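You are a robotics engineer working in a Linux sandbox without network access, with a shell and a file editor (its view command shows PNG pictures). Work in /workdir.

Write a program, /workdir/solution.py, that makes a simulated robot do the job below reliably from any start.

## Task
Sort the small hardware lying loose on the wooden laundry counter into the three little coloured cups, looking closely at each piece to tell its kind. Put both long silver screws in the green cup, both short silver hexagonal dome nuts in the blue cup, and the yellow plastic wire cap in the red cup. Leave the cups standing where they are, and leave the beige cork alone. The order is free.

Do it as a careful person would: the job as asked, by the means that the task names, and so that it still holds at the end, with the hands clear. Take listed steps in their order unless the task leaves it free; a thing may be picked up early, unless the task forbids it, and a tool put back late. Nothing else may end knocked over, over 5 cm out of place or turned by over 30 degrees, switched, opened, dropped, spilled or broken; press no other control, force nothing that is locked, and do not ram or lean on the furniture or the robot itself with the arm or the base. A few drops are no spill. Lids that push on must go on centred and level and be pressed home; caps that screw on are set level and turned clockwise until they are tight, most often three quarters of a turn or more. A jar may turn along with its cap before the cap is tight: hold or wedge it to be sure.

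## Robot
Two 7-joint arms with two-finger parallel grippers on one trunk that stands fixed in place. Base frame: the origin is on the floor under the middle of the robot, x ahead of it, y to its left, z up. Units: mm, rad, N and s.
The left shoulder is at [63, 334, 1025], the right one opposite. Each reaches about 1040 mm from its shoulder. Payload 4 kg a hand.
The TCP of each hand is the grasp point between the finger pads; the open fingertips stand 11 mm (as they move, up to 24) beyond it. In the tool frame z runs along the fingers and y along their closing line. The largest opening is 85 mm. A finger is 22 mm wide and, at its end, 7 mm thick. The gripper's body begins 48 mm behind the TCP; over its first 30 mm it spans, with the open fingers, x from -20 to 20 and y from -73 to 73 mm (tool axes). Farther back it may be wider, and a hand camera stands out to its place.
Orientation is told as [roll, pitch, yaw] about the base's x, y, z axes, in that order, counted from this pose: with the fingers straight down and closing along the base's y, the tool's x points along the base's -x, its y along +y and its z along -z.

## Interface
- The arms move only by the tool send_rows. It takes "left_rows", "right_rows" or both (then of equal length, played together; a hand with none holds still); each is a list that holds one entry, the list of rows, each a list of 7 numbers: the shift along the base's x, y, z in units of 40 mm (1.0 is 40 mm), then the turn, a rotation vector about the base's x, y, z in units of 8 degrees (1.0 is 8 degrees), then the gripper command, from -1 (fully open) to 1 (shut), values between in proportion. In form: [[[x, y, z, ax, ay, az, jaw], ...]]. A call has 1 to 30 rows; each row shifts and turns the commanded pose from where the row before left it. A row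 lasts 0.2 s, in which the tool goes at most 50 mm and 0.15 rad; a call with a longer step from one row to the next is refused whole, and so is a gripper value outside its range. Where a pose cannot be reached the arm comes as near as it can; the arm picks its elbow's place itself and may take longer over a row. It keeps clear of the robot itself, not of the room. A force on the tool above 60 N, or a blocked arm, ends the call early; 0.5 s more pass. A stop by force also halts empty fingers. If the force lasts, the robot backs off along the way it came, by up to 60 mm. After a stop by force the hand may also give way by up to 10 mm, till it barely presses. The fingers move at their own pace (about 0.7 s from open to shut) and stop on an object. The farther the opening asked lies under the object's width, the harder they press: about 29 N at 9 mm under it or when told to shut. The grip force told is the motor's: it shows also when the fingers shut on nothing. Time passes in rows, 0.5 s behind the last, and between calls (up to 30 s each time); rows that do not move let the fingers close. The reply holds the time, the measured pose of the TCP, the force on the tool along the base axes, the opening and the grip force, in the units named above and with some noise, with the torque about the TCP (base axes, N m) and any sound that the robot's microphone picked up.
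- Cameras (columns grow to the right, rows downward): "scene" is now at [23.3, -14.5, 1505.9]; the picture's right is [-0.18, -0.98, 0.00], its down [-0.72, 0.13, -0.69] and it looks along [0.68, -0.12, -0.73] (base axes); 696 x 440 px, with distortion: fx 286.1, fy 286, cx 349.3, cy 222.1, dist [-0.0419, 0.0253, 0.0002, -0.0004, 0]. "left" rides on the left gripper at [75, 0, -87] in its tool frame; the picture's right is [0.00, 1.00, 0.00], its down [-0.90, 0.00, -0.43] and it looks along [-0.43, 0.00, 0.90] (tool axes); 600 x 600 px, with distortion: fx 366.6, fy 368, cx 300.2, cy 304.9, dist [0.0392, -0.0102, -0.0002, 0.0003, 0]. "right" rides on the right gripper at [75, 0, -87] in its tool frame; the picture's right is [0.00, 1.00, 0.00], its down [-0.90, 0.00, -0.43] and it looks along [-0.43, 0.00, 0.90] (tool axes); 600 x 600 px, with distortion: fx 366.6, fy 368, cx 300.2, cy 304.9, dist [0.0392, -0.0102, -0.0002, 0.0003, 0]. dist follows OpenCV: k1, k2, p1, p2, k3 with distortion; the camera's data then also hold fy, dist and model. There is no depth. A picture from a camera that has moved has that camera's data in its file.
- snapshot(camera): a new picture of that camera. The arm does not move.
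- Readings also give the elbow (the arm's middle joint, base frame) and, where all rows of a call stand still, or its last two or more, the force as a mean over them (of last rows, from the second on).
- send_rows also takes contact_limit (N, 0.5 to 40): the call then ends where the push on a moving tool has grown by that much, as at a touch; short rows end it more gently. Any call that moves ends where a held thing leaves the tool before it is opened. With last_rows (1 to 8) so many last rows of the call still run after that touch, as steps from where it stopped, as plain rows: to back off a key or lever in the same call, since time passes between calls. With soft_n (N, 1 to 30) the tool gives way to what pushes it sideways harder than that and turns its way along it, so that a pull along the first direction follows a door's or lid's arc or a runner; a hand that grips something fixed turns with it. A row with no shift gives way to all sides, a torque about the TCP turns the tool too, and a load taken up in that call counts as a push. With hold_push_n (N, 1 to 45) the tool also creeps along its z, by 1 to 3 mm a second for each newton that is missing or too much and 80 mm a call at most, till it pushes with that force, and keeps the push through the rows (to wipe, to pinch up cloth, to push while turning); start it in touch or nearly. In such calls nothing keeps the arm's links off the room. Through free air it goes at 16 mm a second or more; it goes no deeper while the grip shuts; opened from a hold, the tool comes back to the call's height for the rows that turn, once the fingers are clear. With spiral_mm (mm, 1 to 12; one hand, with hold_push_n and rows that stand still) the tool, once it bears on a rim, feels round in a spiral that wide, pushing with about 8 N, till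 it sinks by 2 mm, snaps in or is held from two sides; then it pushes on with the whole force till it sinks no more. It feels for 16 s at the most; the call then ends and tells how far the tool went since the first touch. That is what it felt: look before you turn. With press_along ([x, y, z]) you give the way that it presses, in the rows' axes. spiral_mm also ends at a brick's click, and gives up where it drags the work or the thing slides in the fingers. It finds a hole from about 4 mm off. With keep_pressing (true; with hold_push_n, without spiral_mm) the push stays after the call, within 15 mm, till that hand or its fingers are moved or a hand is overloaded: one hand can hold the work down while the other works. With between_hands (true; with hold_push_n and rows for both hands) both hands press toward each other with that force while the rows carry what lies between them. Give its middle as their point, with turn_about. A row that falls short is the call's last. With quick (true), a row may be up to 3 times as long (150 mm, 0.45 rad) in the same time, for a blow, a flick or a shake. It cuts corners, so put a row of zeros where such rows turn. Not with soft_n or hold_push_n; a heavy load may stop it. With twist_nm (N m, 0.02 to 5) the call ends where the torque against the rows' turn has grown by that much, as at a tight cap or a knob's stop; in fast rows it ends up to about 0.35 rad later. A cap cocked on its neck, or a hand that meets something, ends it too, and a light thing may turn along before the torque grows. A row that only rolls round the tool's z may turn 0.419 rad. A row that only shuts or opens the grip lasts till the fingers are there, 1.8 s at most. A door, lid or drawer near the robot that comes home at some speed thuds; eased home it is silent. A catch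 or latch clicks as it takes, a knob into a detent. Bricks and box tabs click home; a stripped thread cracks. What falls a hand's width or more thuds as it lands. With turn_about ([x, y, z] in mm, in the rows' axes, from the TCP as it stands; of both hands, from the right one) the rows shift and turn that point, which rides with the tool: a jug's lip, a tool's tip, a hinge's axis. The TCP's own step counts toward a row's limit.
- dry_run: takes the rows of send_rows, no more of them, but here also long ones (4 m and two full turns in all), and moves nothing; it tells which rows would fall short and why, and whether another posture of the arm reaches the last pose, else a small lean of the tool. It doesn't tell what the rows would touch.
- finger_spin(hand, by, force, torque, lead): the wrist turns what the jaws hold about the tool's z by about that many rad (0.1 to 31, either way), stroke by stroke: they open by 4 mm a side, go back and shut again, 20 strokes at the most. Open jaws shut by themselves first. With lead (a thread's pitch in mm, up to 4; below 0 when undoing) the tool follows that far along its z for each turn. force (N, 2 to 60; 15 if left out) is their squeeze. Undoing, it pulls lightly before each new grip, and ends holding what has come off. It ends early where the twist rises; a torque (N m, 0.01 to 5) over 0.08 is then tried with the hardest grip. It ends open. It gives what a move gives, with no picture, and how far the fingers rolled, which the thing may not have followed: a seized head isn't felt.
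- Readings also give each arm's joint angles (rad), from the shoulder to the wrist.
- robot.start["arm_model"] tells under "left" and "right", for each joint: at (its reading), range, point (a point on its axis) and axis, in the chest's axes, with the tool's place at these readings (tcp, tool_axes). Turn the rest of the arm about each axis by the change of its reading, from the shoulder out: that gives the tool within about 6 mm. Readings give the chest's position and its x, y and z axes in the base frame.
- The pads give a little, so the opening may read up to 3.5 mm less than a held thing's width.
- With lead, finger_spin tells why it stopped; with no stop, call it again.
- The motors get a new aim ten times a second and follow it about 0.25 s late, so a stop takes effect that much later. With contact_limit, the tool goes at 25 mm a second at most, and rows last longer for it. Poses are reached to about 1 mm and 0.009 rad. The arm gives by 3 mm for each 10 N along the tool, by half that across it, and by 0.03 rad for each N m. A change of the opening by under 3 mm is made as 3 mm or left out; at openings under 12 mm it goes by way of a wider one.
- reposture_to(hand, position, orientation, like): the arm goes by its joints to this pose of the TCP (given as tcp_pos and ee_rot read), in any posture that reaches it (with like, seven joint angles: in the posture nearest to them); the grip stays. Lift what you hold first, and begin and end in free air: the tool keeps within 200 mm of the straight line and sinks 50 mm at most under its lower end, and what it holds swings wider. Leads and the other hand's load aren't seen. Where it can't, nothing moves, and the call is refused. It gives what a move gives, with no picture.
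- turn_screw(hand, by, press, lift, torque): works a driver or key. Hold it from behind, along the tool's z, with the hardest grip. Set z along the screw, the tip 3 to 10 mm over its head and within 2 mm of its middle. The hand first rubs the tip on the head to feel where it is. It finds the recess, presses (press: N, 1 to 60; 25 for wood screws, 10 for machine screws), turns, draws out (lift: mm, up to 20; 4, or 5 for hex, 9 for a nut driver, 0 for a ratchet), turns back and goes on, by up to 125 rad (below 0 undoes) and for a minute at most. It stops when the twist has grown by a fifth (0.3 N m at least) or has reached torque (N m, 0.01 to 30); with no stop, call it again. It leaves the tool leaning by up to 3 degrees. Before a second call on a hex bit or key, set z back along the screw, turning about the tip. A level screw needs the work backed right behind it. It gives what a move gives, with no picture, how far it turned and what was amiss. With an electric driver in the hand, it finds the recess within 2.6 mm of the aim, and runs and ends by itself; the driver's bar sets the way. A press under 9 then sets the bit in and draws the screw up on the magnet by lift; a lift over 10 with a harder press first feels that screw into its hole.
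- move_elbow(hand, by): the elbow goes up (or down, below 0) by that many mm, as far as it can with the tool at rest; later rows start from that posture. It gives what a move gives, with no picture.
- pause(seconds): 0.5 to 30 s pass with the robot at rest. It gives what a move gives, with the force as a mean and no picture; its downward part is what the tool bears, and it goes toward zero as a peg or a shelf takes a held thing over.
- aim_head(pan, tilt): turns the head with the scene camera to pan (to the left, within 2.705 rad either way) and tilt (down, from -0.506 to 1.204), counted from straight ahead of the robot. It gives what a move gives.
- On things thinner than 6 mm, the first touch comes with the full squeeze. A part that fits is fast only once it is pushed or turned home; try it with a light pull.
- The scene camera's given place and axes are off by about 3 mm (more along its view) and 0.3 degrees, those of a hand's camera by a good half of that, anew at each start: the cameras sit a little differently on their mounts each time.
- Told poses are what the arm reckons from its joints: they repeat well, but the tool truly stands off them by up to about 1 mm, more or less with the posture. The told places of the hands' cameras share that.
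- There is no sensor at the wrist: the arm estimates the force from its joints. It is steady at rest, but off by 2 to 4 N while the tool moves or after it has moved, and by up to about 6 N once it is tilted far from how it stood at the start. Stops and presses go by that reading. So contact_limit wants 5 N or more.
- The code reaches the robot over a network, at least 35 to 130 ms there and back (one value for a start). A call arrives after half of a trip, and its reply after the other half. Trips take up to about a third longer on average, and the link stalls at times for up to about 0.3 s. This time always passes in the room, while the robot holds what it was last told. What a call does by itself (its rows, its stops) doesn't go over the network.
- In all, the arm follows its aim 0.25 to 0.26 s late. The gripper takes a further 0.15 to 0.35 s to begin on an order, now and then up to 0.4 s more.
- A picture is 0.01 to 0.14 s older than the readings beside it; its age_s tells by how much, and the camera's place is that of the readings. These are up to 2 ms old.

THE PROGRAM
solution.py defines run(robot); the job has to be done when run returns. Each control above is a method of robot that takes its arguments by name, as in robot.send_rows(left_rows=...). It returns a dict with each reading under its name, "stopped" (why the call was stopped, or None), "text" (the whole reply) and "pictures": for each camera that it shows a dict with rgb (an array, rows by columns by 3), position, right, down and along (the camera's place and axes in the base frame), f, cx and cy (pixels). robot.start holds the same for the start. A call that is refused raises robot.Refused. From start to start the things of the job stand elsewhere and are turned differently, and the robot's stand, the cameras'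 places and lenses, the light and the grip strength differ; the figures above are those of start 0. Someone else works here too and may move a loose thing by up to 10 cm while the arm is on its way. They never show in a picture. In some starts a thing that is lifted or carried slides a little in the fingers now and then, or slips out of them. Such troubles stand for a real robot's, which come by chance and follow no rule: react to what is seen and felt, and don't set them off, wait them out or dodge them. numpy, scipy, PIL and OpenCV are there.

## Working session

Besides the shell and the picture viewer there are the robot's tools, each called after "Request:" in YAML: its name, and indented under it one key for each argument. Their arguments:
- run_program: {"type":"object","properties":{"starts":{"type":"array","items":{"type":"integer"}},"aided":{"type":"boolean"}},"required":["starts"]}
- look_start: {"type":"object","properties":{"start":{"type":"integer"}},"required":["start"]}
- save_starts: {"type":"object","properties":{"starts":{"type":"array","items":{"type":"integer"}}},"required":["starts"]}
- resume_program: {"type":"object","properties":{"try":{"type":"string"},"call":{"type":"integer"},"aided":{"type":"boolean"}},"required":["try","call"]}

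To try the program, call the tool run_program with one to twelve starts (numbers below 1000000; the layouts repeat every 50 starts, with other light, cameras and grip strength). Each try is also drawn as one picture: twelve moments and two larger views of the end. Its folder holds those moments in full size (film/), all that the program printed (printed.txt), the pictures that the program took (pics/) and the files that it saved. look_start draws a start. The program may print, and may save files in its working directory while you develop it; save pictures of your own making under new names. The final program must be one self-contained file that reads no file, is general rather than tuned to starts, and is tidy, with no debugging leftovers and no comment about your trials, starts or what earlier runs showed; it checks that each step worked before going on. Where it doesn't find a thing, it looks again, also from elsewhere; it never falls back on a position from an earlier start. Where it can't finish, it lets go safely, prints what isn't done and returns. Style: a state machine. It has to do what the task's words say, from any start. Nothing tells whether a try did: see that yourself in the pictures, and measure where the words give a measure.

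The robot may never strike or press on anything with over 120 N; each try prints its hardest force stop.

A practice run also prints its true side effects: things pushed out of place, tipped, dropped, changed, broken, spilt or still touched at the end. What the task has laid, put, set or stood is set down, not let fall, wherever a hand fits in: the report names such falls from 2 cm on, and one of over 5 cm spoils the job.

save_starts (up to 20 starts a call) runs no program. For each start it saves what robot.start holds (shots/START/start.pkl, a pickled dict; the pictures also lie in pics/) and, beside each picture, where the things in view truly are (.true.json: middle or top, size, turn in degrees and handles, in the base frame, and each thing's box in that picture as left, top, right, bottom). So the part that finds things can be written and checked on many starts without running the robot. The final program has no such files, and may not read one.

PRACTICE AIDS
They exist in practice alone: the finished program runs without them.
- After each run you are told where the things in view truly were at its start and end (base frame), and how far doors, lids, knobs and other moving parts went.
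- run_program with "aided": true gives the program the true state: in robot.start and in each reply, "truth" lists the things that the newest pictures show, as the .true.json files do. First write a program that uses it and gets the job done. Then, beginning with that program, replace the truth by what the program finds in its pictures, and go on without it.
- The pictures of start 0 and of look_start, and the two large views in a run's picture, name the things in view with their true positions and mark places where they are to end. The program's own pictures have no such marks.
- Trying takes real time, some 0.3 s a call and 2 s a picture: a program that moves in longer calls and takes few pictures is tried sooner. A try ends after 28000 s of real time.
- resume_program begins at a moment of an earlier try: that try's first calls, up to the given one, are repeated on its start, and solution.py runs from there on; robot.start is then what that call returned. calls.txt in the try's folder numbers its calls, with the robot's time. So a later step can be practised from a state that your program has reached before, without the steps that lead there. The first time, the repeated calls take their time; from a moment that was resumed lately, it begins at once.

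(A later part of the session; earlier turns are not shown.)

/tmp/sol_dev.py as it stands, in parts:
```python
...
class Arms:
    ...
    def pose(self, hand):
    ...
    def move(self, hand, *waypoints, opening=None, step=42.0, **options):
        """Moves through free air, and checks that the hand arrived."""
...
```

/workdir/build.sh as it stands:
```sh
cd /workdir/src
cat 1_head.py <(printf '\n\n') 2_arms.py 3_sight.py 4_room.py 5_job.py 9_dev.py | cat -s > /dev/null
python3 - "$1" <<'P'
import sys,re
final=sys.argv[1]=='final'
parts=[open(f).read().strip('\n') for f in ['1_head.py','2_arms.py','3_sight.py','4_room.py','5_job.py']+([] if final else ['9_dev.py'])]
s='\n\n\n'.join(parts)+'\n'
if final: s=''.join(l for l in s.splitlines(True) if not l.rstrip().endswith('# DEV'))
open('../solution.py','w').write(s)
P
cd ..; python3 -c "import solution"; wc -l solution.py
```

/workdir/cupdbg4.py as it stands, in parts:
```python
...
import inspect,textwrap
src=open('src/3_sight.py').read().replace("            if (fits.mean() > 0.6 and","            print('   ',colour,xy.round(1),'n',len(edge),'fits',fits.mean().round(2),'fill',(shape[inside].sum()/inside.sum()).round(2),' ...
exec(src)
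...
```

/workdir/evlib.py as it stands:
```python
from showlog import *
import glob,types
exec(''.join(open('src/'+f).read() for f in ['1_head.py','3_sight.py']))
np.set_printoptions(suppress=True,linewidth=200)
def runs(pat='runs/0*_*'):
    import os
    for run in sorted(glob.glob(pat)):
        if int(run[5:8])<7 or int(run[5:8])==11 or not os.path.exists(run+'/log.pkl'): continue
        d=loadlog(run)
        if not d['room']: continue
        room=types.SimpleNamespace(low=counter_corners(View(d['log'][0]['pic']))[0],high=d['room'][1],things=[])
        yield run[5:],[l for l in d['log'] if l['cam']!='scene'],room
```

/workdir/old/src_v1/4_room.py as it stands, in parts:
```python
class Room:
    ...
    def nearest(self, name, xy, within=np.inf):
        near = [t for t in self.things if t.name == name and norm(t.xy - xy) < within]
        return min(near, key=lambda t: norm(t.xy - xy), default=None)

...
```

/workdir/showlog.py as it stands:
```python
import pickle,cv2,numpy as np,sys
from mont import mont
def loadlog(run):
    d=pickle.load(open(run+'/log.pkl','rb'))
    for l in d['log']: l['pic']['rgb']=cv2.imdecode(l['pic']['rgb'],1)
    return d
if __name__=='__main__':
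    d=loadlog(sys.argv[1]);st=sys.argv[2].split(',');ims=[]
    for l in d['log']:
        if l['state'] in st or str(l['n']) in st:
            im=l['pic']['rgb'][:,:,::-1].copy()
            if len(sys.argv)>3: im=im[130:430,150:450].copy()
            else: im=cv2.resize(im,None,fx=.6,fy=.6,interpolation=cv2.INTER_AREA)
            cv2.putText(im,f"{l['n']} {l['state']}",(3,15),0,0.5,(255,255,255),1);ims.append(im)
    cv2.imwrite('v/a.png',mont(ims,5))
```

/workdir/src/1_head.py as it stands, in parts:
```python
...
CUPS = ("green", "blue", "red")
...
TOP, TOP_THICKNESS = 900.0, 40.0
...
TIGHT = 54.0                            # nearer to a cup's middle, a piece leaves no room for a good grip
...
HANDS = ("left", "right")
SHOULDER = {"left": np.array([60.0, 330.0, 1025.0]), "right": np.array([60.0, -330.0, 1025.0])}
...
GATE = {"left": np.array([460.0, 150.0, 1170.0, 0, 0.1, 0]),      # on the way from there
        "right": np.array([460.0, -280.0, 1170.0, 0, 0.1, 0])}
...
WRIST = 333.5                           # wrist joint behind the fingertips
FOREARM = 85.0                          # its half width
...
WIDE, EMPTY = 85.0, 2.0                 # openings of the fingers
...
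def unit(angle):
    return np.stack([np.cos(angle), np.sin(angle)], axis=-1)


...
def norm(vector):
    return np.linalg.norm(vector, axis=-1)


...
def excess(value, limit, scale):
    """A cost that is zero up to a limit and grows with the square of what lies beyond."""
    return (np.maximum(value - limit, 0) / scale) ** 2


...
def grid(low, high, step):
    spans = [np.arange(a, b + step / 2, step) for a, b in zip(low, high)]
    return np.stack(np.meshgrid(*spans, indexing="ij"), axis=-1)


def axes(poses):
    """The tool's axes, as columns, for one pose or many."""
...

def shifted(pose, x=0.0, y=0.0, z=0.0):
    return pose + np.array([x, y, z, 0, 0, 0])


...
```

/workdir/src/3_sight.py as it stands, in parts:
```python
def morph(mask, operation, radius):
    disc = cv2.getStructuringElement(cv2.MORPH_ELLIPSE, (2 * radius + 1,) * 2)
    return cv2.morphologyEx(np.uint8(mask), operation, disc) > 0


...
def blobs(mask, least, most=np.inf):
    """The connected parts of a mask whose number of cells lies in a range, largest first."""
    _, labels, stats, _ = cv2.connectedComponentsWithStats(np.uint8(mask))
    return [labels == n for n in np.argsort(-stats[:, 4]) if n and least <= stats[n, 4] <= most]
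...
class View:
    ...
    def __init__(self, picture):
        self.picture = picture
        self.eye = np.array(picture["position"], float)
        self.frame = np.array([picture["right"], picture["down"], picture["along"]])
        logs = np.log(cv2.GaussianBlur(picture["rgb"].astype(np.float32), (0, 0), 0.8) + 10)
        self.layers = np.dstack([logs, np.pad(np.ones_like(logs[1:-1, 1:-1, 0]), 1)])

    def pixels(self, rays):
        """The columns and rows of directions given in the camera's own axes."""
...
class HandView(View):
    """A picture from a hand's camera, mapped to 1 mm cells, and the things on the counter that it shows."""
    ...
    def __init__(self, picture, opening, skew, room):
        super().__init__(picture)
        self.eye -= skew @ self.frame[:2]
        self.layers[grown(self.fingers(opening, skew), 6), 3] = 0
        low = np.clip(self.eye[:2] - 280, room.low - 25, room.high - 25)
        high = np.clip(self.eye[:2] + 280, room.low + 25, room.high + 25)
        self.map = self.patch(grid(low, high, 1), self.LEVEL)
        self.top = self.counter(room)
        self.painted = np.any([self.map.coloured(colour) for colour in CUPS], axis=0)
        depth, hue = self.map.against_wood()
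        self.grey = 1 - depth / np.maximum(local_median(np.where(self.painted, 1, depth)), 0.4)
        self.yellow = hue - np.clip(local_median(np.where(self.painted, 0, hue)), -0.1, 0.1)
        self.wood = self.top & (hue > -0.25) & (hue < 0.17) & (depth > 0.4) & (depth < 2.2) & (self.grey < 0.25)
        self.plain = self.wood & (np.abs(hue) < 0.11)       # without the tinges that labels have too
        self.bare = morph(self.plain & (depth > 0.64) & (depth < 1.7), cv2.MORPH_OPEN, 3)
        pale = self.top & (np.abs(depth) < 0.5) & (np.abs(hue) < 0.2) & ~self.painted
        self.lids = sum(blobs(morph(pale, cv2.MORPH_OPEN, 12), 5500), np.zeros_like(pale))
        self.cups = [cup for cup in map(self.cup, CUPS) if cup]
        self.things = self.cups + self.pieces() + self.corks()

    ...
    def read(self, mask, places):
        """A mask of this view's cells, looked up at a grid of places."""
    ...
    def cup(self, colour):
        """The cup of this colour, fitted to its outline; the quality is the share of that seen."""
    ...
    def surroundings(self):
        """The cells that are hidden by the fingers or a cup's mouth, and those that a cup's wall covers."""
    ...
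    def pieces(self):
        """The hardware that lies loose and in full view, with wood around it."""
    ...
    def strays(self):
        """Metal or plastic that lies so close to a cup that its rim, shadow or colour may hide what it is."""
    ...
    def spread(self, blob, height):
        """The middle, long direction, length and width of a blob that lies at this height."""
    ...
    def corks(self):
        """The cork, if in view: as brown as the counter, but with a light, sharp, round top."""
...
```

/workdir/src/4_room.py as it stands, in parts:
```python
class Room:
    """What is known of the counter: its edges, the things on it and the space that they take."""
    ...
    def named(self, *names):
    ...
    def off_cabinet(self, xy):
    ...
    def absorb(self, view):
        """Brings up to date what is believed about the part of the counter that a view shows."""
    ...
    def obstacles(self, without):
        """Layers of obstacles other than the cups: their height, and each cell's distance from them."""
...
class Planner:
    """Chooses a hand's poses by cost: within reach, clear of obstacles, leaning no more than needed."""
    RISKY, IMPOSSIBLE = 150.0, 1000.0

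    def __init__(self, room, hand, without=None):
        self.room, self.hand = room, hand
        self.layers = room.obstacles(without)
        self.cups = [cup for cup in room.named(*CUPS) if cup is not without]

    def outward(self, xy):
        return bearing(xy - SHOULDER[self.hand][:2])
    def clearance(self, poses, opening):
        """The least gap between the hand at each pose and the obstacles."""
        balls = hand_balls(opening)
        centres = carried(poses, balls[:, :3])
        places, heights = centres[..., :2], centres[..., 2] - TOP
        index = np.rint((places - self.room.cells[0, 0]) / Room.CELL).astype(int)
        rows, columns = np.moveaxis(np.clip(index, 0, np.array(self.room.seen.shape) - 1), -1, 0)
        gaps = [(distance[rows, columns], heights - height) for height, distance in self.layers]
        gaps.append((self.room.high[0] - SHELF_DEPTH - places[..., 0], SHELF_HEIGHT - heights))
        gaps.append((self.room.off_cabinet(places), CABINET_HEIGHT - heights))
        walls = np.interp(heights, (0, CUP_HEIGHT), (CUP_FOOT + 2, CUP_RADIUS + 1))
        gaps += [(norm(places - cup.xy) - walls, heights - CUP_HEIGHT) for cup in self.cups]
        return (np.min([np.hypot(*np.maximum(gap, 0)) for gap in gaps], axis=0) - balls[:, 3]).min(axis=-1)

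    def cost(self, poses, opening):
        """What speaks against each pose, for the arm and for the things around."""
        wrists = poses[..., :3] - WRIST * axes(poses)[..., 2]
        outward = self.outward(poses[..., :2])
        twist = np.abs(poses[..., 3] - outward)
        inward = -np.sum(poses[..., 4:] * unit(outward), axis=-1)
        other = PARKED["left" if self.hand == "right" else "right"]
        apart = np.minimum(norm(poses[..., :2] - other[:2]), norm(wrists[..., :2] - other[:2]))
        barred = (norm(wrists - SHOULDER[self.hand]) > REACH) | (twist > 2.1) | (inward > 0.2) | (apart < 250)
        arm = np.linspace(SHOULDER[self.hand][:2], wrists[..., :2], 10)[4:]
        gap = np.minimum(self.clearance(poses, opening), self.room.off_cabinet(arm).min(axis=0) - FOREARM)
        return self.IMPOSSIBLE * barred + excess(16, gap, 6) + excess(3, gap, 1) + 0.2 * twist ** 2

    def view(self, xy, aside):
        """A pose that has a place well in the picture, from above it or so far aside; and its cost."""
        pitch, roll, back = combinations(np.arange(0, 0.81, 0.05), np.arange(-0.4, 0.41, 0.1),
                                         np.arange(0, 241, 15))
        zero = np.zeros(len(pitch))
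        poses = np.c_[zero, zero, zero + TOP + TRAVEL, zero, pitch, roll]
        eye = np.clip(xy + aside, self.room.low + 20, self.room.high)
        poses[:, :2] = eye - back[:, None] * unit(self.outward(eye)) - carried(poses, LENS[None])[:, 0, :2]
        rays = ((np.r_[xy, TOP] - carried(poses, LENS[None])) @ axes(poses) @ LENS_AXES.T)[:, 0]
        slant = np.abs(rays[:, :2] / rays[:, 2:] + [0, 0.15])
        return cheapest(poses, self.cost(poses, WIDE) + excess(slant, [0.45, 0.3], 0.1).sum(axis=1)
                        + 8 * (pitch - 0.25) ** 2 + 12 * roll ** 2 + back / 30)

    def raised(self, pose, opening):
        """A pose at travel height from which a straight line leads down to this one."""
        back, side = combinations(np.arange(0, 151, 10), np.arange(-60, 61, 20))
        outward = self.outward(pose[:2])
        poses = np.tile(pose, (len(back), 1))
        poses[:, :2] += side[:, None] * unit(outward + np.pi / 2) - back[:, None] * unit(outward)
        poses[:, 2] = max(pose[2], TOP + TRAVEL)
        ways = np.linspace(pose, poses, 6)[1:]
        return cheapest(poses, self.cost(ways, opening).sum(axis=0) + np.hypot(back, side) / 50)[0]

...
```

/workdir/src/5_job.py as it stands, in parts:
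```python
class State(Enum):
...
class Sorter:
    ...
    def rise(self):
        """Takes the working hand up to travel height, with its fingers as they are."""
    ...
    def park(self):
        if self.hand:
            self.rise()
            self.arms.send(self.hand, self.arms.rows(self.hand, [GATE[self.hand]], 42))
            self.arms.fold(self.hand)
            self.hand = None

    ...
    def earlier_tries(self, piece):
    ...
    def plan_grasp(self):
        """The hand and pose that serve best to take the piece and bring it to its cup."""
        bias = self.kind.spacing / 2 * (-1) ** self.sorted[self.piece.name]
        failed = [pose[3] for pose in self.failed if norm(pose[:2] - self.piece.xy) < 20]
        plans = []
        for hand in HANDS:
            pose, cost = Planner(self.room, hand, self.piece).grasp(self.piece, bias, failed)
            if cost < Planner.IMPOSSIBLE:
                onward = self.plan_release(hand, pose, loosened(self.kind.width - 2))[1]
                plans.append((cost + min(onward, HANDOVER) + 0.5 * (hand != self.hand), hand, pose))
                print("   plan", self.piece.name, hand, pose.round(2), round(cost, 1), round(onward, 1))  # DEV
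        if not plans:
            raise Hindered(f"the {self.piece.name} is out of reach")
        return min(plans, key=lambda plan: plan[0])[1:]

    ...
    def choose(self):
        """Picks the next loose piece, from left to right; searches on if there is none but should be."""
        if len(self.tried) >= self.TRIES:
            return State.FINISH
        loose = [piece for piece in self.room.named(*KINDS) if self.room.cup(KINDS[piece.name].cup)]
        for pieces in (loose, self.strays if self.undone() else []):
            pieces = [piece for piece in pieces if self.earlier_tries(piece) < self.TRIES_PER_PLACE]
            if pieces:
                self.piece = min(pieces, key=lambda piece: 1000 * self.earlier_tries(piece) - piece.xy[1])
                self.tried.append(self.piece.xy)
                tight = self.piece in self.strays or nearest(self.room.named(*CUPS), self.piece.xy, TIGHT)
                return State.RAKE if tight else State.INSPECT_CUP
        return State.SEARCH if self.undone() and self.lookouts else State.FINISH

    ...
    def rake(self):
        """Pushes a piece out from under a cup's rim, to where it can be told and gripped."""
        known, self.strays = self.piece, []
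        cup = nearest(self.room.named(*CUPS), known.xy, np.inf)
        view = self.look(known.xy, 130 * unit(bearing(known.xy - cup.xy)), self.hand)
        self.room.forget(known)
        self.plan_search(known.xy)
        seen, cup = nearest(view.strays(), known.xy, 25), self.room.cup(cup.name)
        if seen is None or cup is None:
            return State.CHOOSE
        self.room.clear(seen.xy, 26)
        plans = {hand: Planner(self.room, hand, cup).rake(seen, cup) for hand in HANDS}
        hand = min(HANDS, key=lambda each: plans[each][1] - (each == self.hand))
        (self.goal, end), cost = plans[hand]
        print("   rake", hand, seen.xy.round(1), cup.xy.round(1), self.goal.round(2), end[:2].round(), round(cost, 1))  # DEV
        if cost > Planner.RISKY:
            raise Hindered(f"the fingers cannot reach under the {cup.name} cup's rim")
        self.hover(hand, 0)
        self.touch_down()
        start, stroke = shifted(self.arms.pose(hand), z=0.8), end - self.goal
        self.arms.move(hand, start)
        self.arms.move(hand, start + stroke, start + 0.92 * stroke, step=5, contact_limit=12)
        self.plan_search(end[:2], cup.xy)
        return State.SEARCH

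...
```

View /workdir/runs/027_start60/film.png

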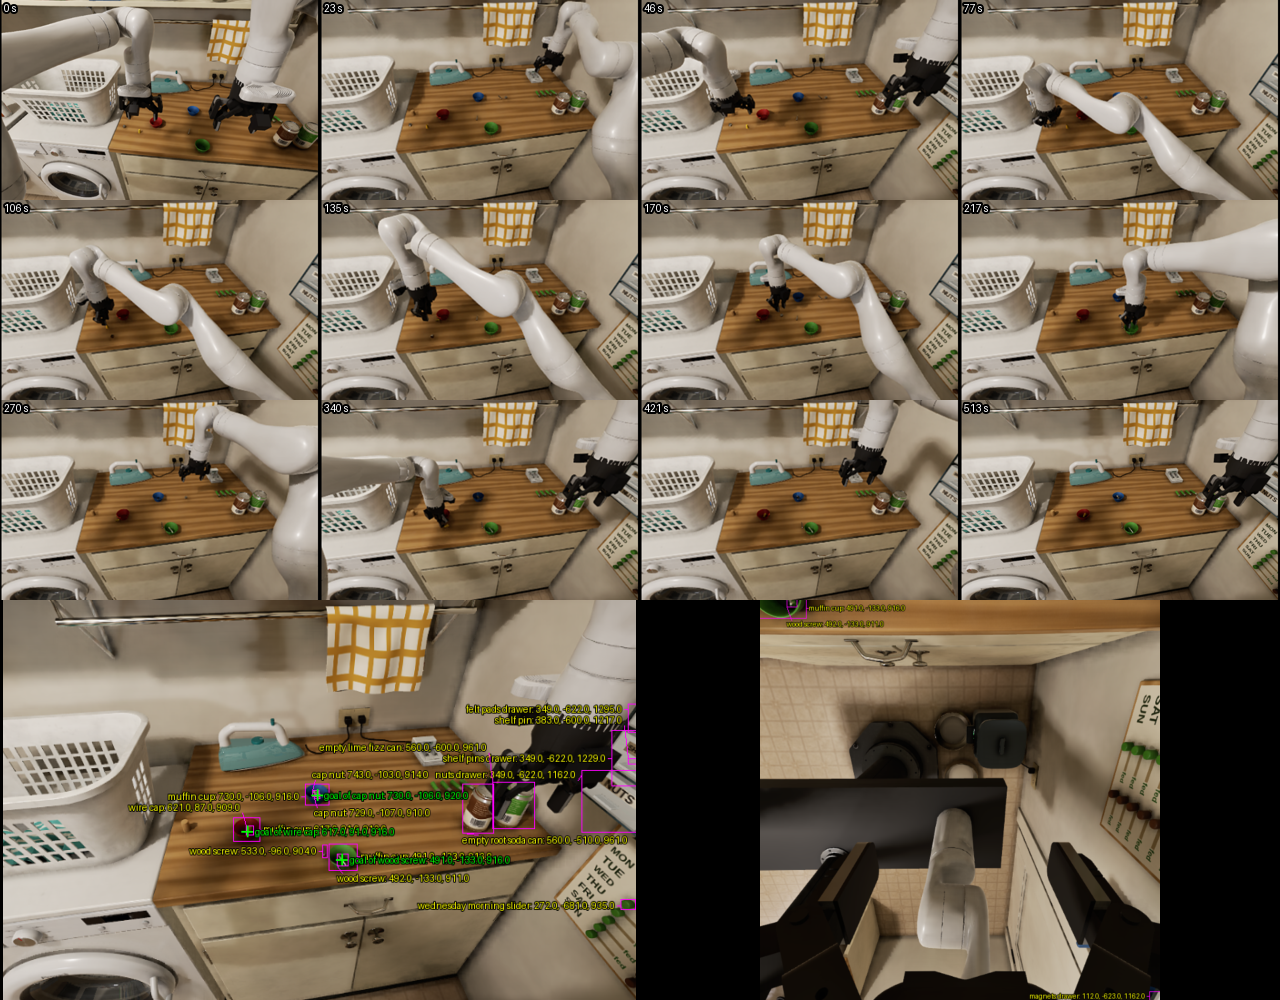

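```bash
cd /workdir && cat > dbg60.py <<'P'
from evlib import *
exec(open('src/4_room.py').read())
name,log,r=next(runs('runs/027_start60'))
room=Room(r.low,r.high);ims=[]
for l in log:
    if l['n']>254: break
    v=HandView(l['pic'],l['opening'],np.zeros(2),room); room.absorb(v)
    f=v.nearest('nut',np.array([558,-559]),20)
    if f: print('false nut',l['n'],l['state'],f.xy); pl=grid(f.xy-70,f.xy+70,.4); rays=(pl-v.eye[:2])@v.frame.T[:2]+(TOP+8-v.eye[2])*v.frame[:,2]; ims.append(cv2.remap(l['pic']['rgb'],v.pixels(rays),None,1)[::-1,::-1,::-1])
    if l['state']=='RAKE' and l['n']<186:
        print(l['n'],[(t.name,t.xy.round(1)) for t in v.things],[(t.xy.round(1)) for t in v.strays()])
        hidden, walls = v.surroundings()
        marks = ((v.grey > 0.35) | (v.yellow > 0.2)) & v.top & ~hidden & ~walls
        sharp = np.hypot(*np.gradient(v.map.light))
        print('   ',[(b.sum(),v.spread(b,6)[0].round(),np.percentile(sharp[b],75).round(3)) for b in blobs(morph(morph(marks, cv2.MORPH_CLOSE, 1), cv2.MORPH_OPEN, 1), 10, 900) if norm(v.spread(b,6)[0]-[533,-96])<30])
        c=np.array([533,-96]);pl=grid(c-70,c+70,.4); rays=(pl-v.eye[:2])@v.frame.T[:2]+(TOP+8-v.eye[2])*v.frame[:,2]; ims.append(cv2.remap(l['pic']['rgb'],v.pixels(rays),None,1)[::-1,::-1,::-1])
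cv2.imwrite('v/a.png',np.hstack(ims[:1]+ims[-3:]))
for a in np.pi/4+np.arange(4)*np.pi/2:
    print([ (p.round(2),round(c)) for p,c in (Planner(room,h).view(np.array([558.,-559]),150*unit(a)) for h in HANDS)])
for xy in [np.array([room.low[0]+d,y]) for d in (40,90,210,320,400) for y in (room.low[1]+220,room.high[1]-130)]:
    print(xy,[ (p.round(2),round(c,1)) for p,c in (Planner(room,h).view(xy,(0,0)) for h in HANDS) if c<1000])
P
python3 dbg60.py
```

```text
124 [('blue', array([ 730.5, -106.8])), ('red', array([617.8,  89.6])), ('screw', array([532.7, -97.6]))] []
    [(np.int64(167), array([533., -97.]), np.float32(0.596))]
178 [('blue', array([ 730.2, -106.3])), ('red', array([617.3,  89.5])), ('screw', array([531.9, -97.2]))] []
    [(np.int64(170), array([533., -97.]), np.float32(0.562))]
180 [('blue', array([ 730.1, -106.3])), ('red', array([617.4,  89.8])), ('screw', array([532.2, -97.1]))] []
    [(np.int64(164), array([533., -97.]), np.float32(0.568))]
182 [('blue', array([ 730.2, -106.5])), ('red', array([617.4,  89.5])), ('screw', array([532.2, -97.3]))] []
    [(np.int64(166), array([533., -97.]), np.float32(0.606))]
184 [('blue', array([ 730.1, -106.6])), ('red', array([617.5,  89.6])), ('screw', array([532.4, -97.3]))] []
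    [(np.int64(163), array([533., -97.]), np.float32(0.589))]
[(array([ 612.61, -452.93, 1045.  ,    0.  ,    0.2 ,   -0.  ]), 1000), (array([ 612.61, -452.93, 1045.  ,    0.  ,    0.2 ,   -0.  ]), 0)]
[(array([ 439.45, -464.97, 1045.  ,    0.  ,    0.3 ,   -0.1 ]), 1000), (array([ 439.45, -464.97, 1045.  ,    0.  ,    0.3 ,   -0.1 ]), 0)]
[(array([ 385.13, -470.19, 1045.  ,    0.  ,    0.55,   -0.1 ]), 1009), (array([ 311.23, -540.42, 1045.  ,    0.  ,    0.75,   -0.2 ]), 576)]
[(array([ 573.5 , -639.42, 1045.  ,    0.  ,    0.  ,   -0.  ]), 1003), (array([ 471.01, -642.81, 1045.  ,    0.  ,    0.  ,   -0.4 ]), 1203)]
[ 498.35845678 -472.        ] [(array([ 404.06, -469.89, 1045.  ,    0.  ,    0.2 ,   -0.1 ]), np.float64(1.8))]
[498.35845678 166.        ] [(array([ 453.15,  166.  , 1045.  ,    0.  ,    0.25,   -0.  ]), np.float64(0.0)), (array([ 453.1 ,  177.9 , 1045.  ,    0.  ,    0.25,    0.1 ]), np.float64(0.3))]
[ 548.35845678 -472.        ] [(array([ 484.8 , -483.44, 1045.  ,    0.  ,    0.1 ,   -0.1 ]), np.float64(0.3))]
[548.35845678 166.        ] [(array([ 503.15,  166.  , 1045.  ,    0.  ,    0.25,   -0.  ]), np.float64(0.0)), (array([ 503.15,  166.  , 1045.  ,    0.  ,    0.25,   -0.  ]), np.float64(0.1))]
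[ 668.35845678 -472.        ] [(array([ 623.15, -472.  , 1045.  ,    0.  ,    0.25,   -0.  ]), np.float64(0.0))]
[668.35845678 166.        ] [(array([ 623.15,  166.  , 1045.  ,    0.  ,    0.25,   -0.  ]), np.float64(0.0)), (array([ 655.66,  178.46, 1045.  ,    0.  ,    0.5 ,    0.1 ]), np.float64(0.7))]
[ 778.35845678 -472.        ] [(array([ 733.15, -472.  , 1045.  ,    0.  ,    0.25,   -0.  ]), np.float64(0.0))]
[778.35845678 166.        ] [(array([ 733.15,  166.  , 1045.  ,    0.  ,    0.25,   -0.  ]), np.float64(0.0)), (array([ 760.63,  174.17, 1045.  ,    0.  ,    0.65,    0.2 ]), np.float64(2.8))]
[ 858.35845678 -472.        ] [(array([ 796.43, -466.75, 1045.  ,    0.  ,    0.35,   -0.  ]), np.float64(1.1))]
[858.35845678 166.        ] [(array([ 796.58,  172.04, 1045.  ,    0.  ,    0.35,   -0.  ]), np.float64(1.1)), (array([ 769.47,  135.69, 1045.  ,    0.  ,    0.6 ,    0.2 ]), np.float64(5.0))]
```

View /workdir/v/a.png

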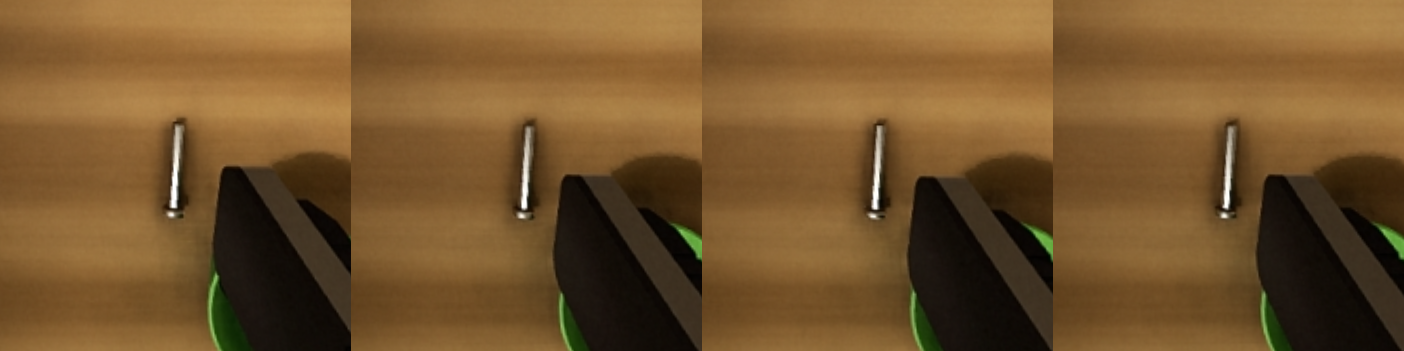

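```bash
cd /workdir && python3 - <<'P'
import glob,re,numpy as np
best=[]
for f in glob.glob('runs/0[12][0-9]_*/printed.txt'):
    if int(f[5:8])<12: continue
    L=open(f).read().split('STATE ')
    for b in L:
        if b.startswith('APPROACH'):
            P=[(float(l.split()[-2]),float(l.split()[-1]),l.split()[1]) for l in b.splitlines() if l.startswith('   plan')]
            if P: best.append((min(P,key=lambda p:p[0]+min(p[1],60)),f[5:-12]))
best.sort(reverse=True);print(len(best),best[:12])
P
cat > dbg60b.py <<'P'
from evlib import *
exec(open('src/4_room.py').read())
name,log,r=next(runs('runs/027_start60'))
room=Room(r.low,r.high);ims=[]
for l in log:
    if l['n']>246: break
    v=HandView(l['pic'],l['opening'],np.zeros(2),room); room.absorb(v)
    if norm(v.eye[:2]-[558,-559])<330:
      for sk in ((1,-1),(-1,1),(1,1),(-1,-1),(0,0)):
        v=HandView(l['pic'],l['opening'],np.array(sk,float),room)
        f=v.nearest('nut',np.array([558,-559]),20)
        if f: print('false nut',l['n'],l['state'],f.xy,sk); pl=grid(f.xy-70,f.xy+70,.4); rays=(pl-v.eye[:2])@v.frame.T[:2]+(TOP+8-v.eye[2])*v.frame[:,2]; ims.append(cv2.remap(l['pic']['rgb'],v.pixels(rays),None,1)[::-1,::-1,::-1]); break
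if ims: cv2.imwrite('v/a.png',np.hstack(ims[:4]))
rng=np.random.default_rng(0)
for h in HANDS:
    P=Planner(room,h);poses=[]
    for i in range(150):
        xy=rng.uniform(room.low+20,[950,room.high[1]-20]); p,c=P.view(xy,150*unit(rng.uniform(0,6.3))*rng.integers(2))
        if P.cost(p,WIDE)<16: poses.append(p)
    poses=np.array(poses+[GATE[h]]);w=[]
    for a in poses:
        ways=np.linspace(a,poses,14); c=P.cost(ways,WIDE).max(axis=0); w.append(c)
    w=np.array(w);print(h,len(poses),np.percentile(w,(50,90,99,99.9,100)).round(1))
    i,j=np.unravel_index(np.argmax(w%1000),w.shape);print(poses[i].round(2),poses[j].round(2),w[i,j])
P
python3 dbg60b.py; grep -n "refine" runs/027_start60/printed.txt | cut -c1-70
```

```text
369 [((44.9, 3.0, 'screw'), '015_start15'), ((25.3, 2.4, 'screw'), '015_start24'), ((25.3, 1.3, 'screw'), '015_start18'), ((25.1, 1.3, 'screw'), '015_start1'), ((25.0, 3.0, 'screw'), '015_start15'), ((21.5, 2.9, 'screw'), '017_start115'), ((17.3, 2.5, 'screw'), '016_start65'), ((17.1, 4.1, 'screw'), '017_start15'), ((16.7, 3.8, 'screw'), '015_start15'), ((16.2, 2.9, 'screw'), '015_start15'), ((13.9, 3.9, 'screw'), '016_start15'), ((13.8, 3.5, 'screw'), '016_start65')]
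left 101 [   0.1    4.  1000.2 1000.2 1000.2]
[ 572.52 -290.37 1045.      0.      0.3    -0.4 ] [ 879.15   67.03 1045.      0.      0.8    -0.  ] 13.18120475641875
right 138 [   0.1    0.2   15.8 1000.2 1101.4]
[ 729.05 -644.75 1045.      0.      0.4    -0.4 ] [ 333.72 -472.31 1045.      0.      0.65   -0.1 ] 926.4990441187401
30:   refine [ 1.8 -1. ] [1.2 1.2]
58:   refine [-0.1 -0.1] [1.2 1. ]
89:   refine [-0.7  1.2] [1.2 1.2]
117:   refine [0.6 1. ] [1.2 1. ]
152:   refine [-1.3  0.1] [1.2 0.8]
181:   refine [-1.4  0.1] [1.2 0.8]
222:   refine [0.9 0. ] [1.2 1.2]
295:   refine [ 1.7 -3.6] [-2.   1.2]
```

```bash
cd /workdir && cat > dbg60c.py <<'P'
from evlib import *
name,log,room=next(runs('runs/027_start60'))
ims=[]
HandView.corks=lambda s:[]
for l in log:
    if l['n']>246: break
    if norm(np.array(l['pic']['position'][:2])-[558,-559])<420:
      for sk in ((1.2,1.0),(1.2,1.1),(1.2,1.2)):
        v=HandView(l['pic'],l['opening'],np.array(sk,float),room)
        f=v.nearest('nut',np.array([558,-559]),20)
        if f:
            print('false nut',l['n'],l['state'],f.xy,sk,v.eye); pl=grid(f.xy-70,f.xy+70,.4); rays=(pl-v.eye[:2])@v.frame.T[:2]+(TOP+8-v.eye[2])*v.frame[:,2]; ims.append(cv2.remap(l['pic']['rgb'],v.pixels(rays),None,1)[::-1,::-1,::-1])
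            patch=v.patch(grid(f.xy-12,f.xy+12,.3),8); print(patch.light[norm(patch.places-f.xy)<6.5].std())
            break
if ims: cv2.imwrite('v/a.png',np.hstack(ims[:4]))
P
python3 dbg60c.py
```

```text
false nut 244 SEARCH [ 557.99630741 -558.9506169 ] (1.2, 1.0) [ 456.27968 -457.83604 1167.64546]
0.29575568
```

View /workdir/v/a.png

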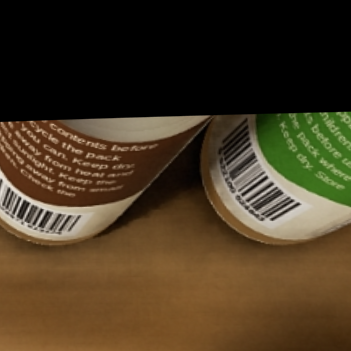

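```bash
cd /workdir && python3 - <<'P'
def sub(f,old,new):
    s=open(f).read(); assert s.count(old)==1,(f,old,s.count(old)); open(f,'w').write(s.replace(old,new))
f='src/4_room.py'
sub(f,"RISKY, IMPOSSIBLE = 150.0, 1000.0","RISKY, IMPOSSIBLE = 300.0, 1000.0")
sub(f,'''        """The least gap between the hand at each pose and the obstacles."""''','''        """The least gap between the hand and arm at each pose and the obstacles."""''')
sub(f,'''        return (np.min([np.hypot(*np.maximum(gap, 0)) for gap in gaps], axis=0) - balls[:, 3]).min(axis=-1)
''','''        gaps = np.min([np.hypot(*np.maximum(gap, 0)) for gap in gaps], axis=0) - balls[:, 3]
        arm = np.linspace(SHOULDER[self.hand][:2], wrist(poses)[..., :2], 10)[4:]
        return np.minimum(gaps.min(axis=-1), self.room.off_cabinet(arm).min(axis=0) - FOREARM)
''')
sub(f,'''    def cost(self, poses, opening):
        """What speaks against each pose, for the arm and for the things around."""
        wrists = poses[..., :3] - WRIST * axes(poses)[..., 2]
''','''    def cost(self, poses, opening, least_gap=-np.inf):
        """What speaks against each pose, for the arm and for the things around."""
        wrists, gap = wrist(poses), self.clearance(poses, opening)
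''')
sub(f,'''        arm = np.linspace(SHOULDER[self.hand][:2], wrists[..., :2], 10)[4:]
        gap = np.minimum(self.clearance(poses, opening), self.room.off_cabinet(arm).min(axis=0) - FOREARM)
        return self.IMPOSSIBLE * barred + excess''','''        return self.IMPOSSIBLE * (barred | (gap < least_gap)) + excess''')
sub(f,"self.cost(poses, WIDE) + excess(slant","self.cost(poses, WIDE, 0) + excess(slant")
sub(f,'''    def raised(self, pose, opening):''','''    def way(self, start, goal, opening):
        """Waypoints between two high poses: straight, or by the gate where something is in between."""
        blocked = self.clearance(np.linspace(start, goal, 20)[1:-1], opening).min() < -5
        return [GATE[self.hand]] * int(blocked) + [goal]

    def raised(self, pose, opening):''')
sub('src/1_head.py','''def shifted(pose''','''def wrist(poses):
    return poses[..., :3] - WRIST * axes(poses)[..., 2]


def shifted(pose''')
f='src/5_job.py'
sub(f,'''            self.rise()
            self.arms.move(hand, pose, opening=opening)''','''            self.rise()
            self.arms.move(hand, *Planner(self.room, hand).way(self.arms.pose(hand), pose, opening), opening=opening)''')
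sub(f,"            if cost < Planner.IMPOSSIBLE:\n                onward","            if cost < Planner.RISKY:\n                onward")
sub(f,"seen, cup = nearest(view.strays(), known.xy, 25), self.room.cup(cup.name)","seen, cup = nearest(view.strays() + view.hardware, known.xy, 25), self.room.cup(cup.name)")
sub(f,'''                tight = self.piece in self.strays or nearest(self.room.named(*CUPS), self.piece.xy, TIGHT)
                return State.RAKE if tight else State.INSPECT_CUP''','''                tight = nearest(self.room.named(*CUPS), self.piece.xy, TIGHT) and self.earlier_tries(self.piece) % 2
                return State.RAKE if tight or self.piece in self.strays else State.INSPECT_CUP''')
sub('src/3_sight.py',"        self.things = self.cups + self.pieces() + self.corks()","        self.hardware = self.pieces()\n        self.things = self.cups + self.hardware + self.corks()")
P
sed -i 's/^\(    def travel.*\)$/\1/' src/5_job.py; sed -i 's/^        blocked = self.clearance(np.linspace(start, goal, 20)\[1:-1\], opening).min() < -5$/&\n        if blocked: print("   via gate", start.round(2), goal.round(2))  # DEV/' src/4_room.py; bash build.sh dev; cp -r src old/v4src
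```

```text
1295 solution.py
```

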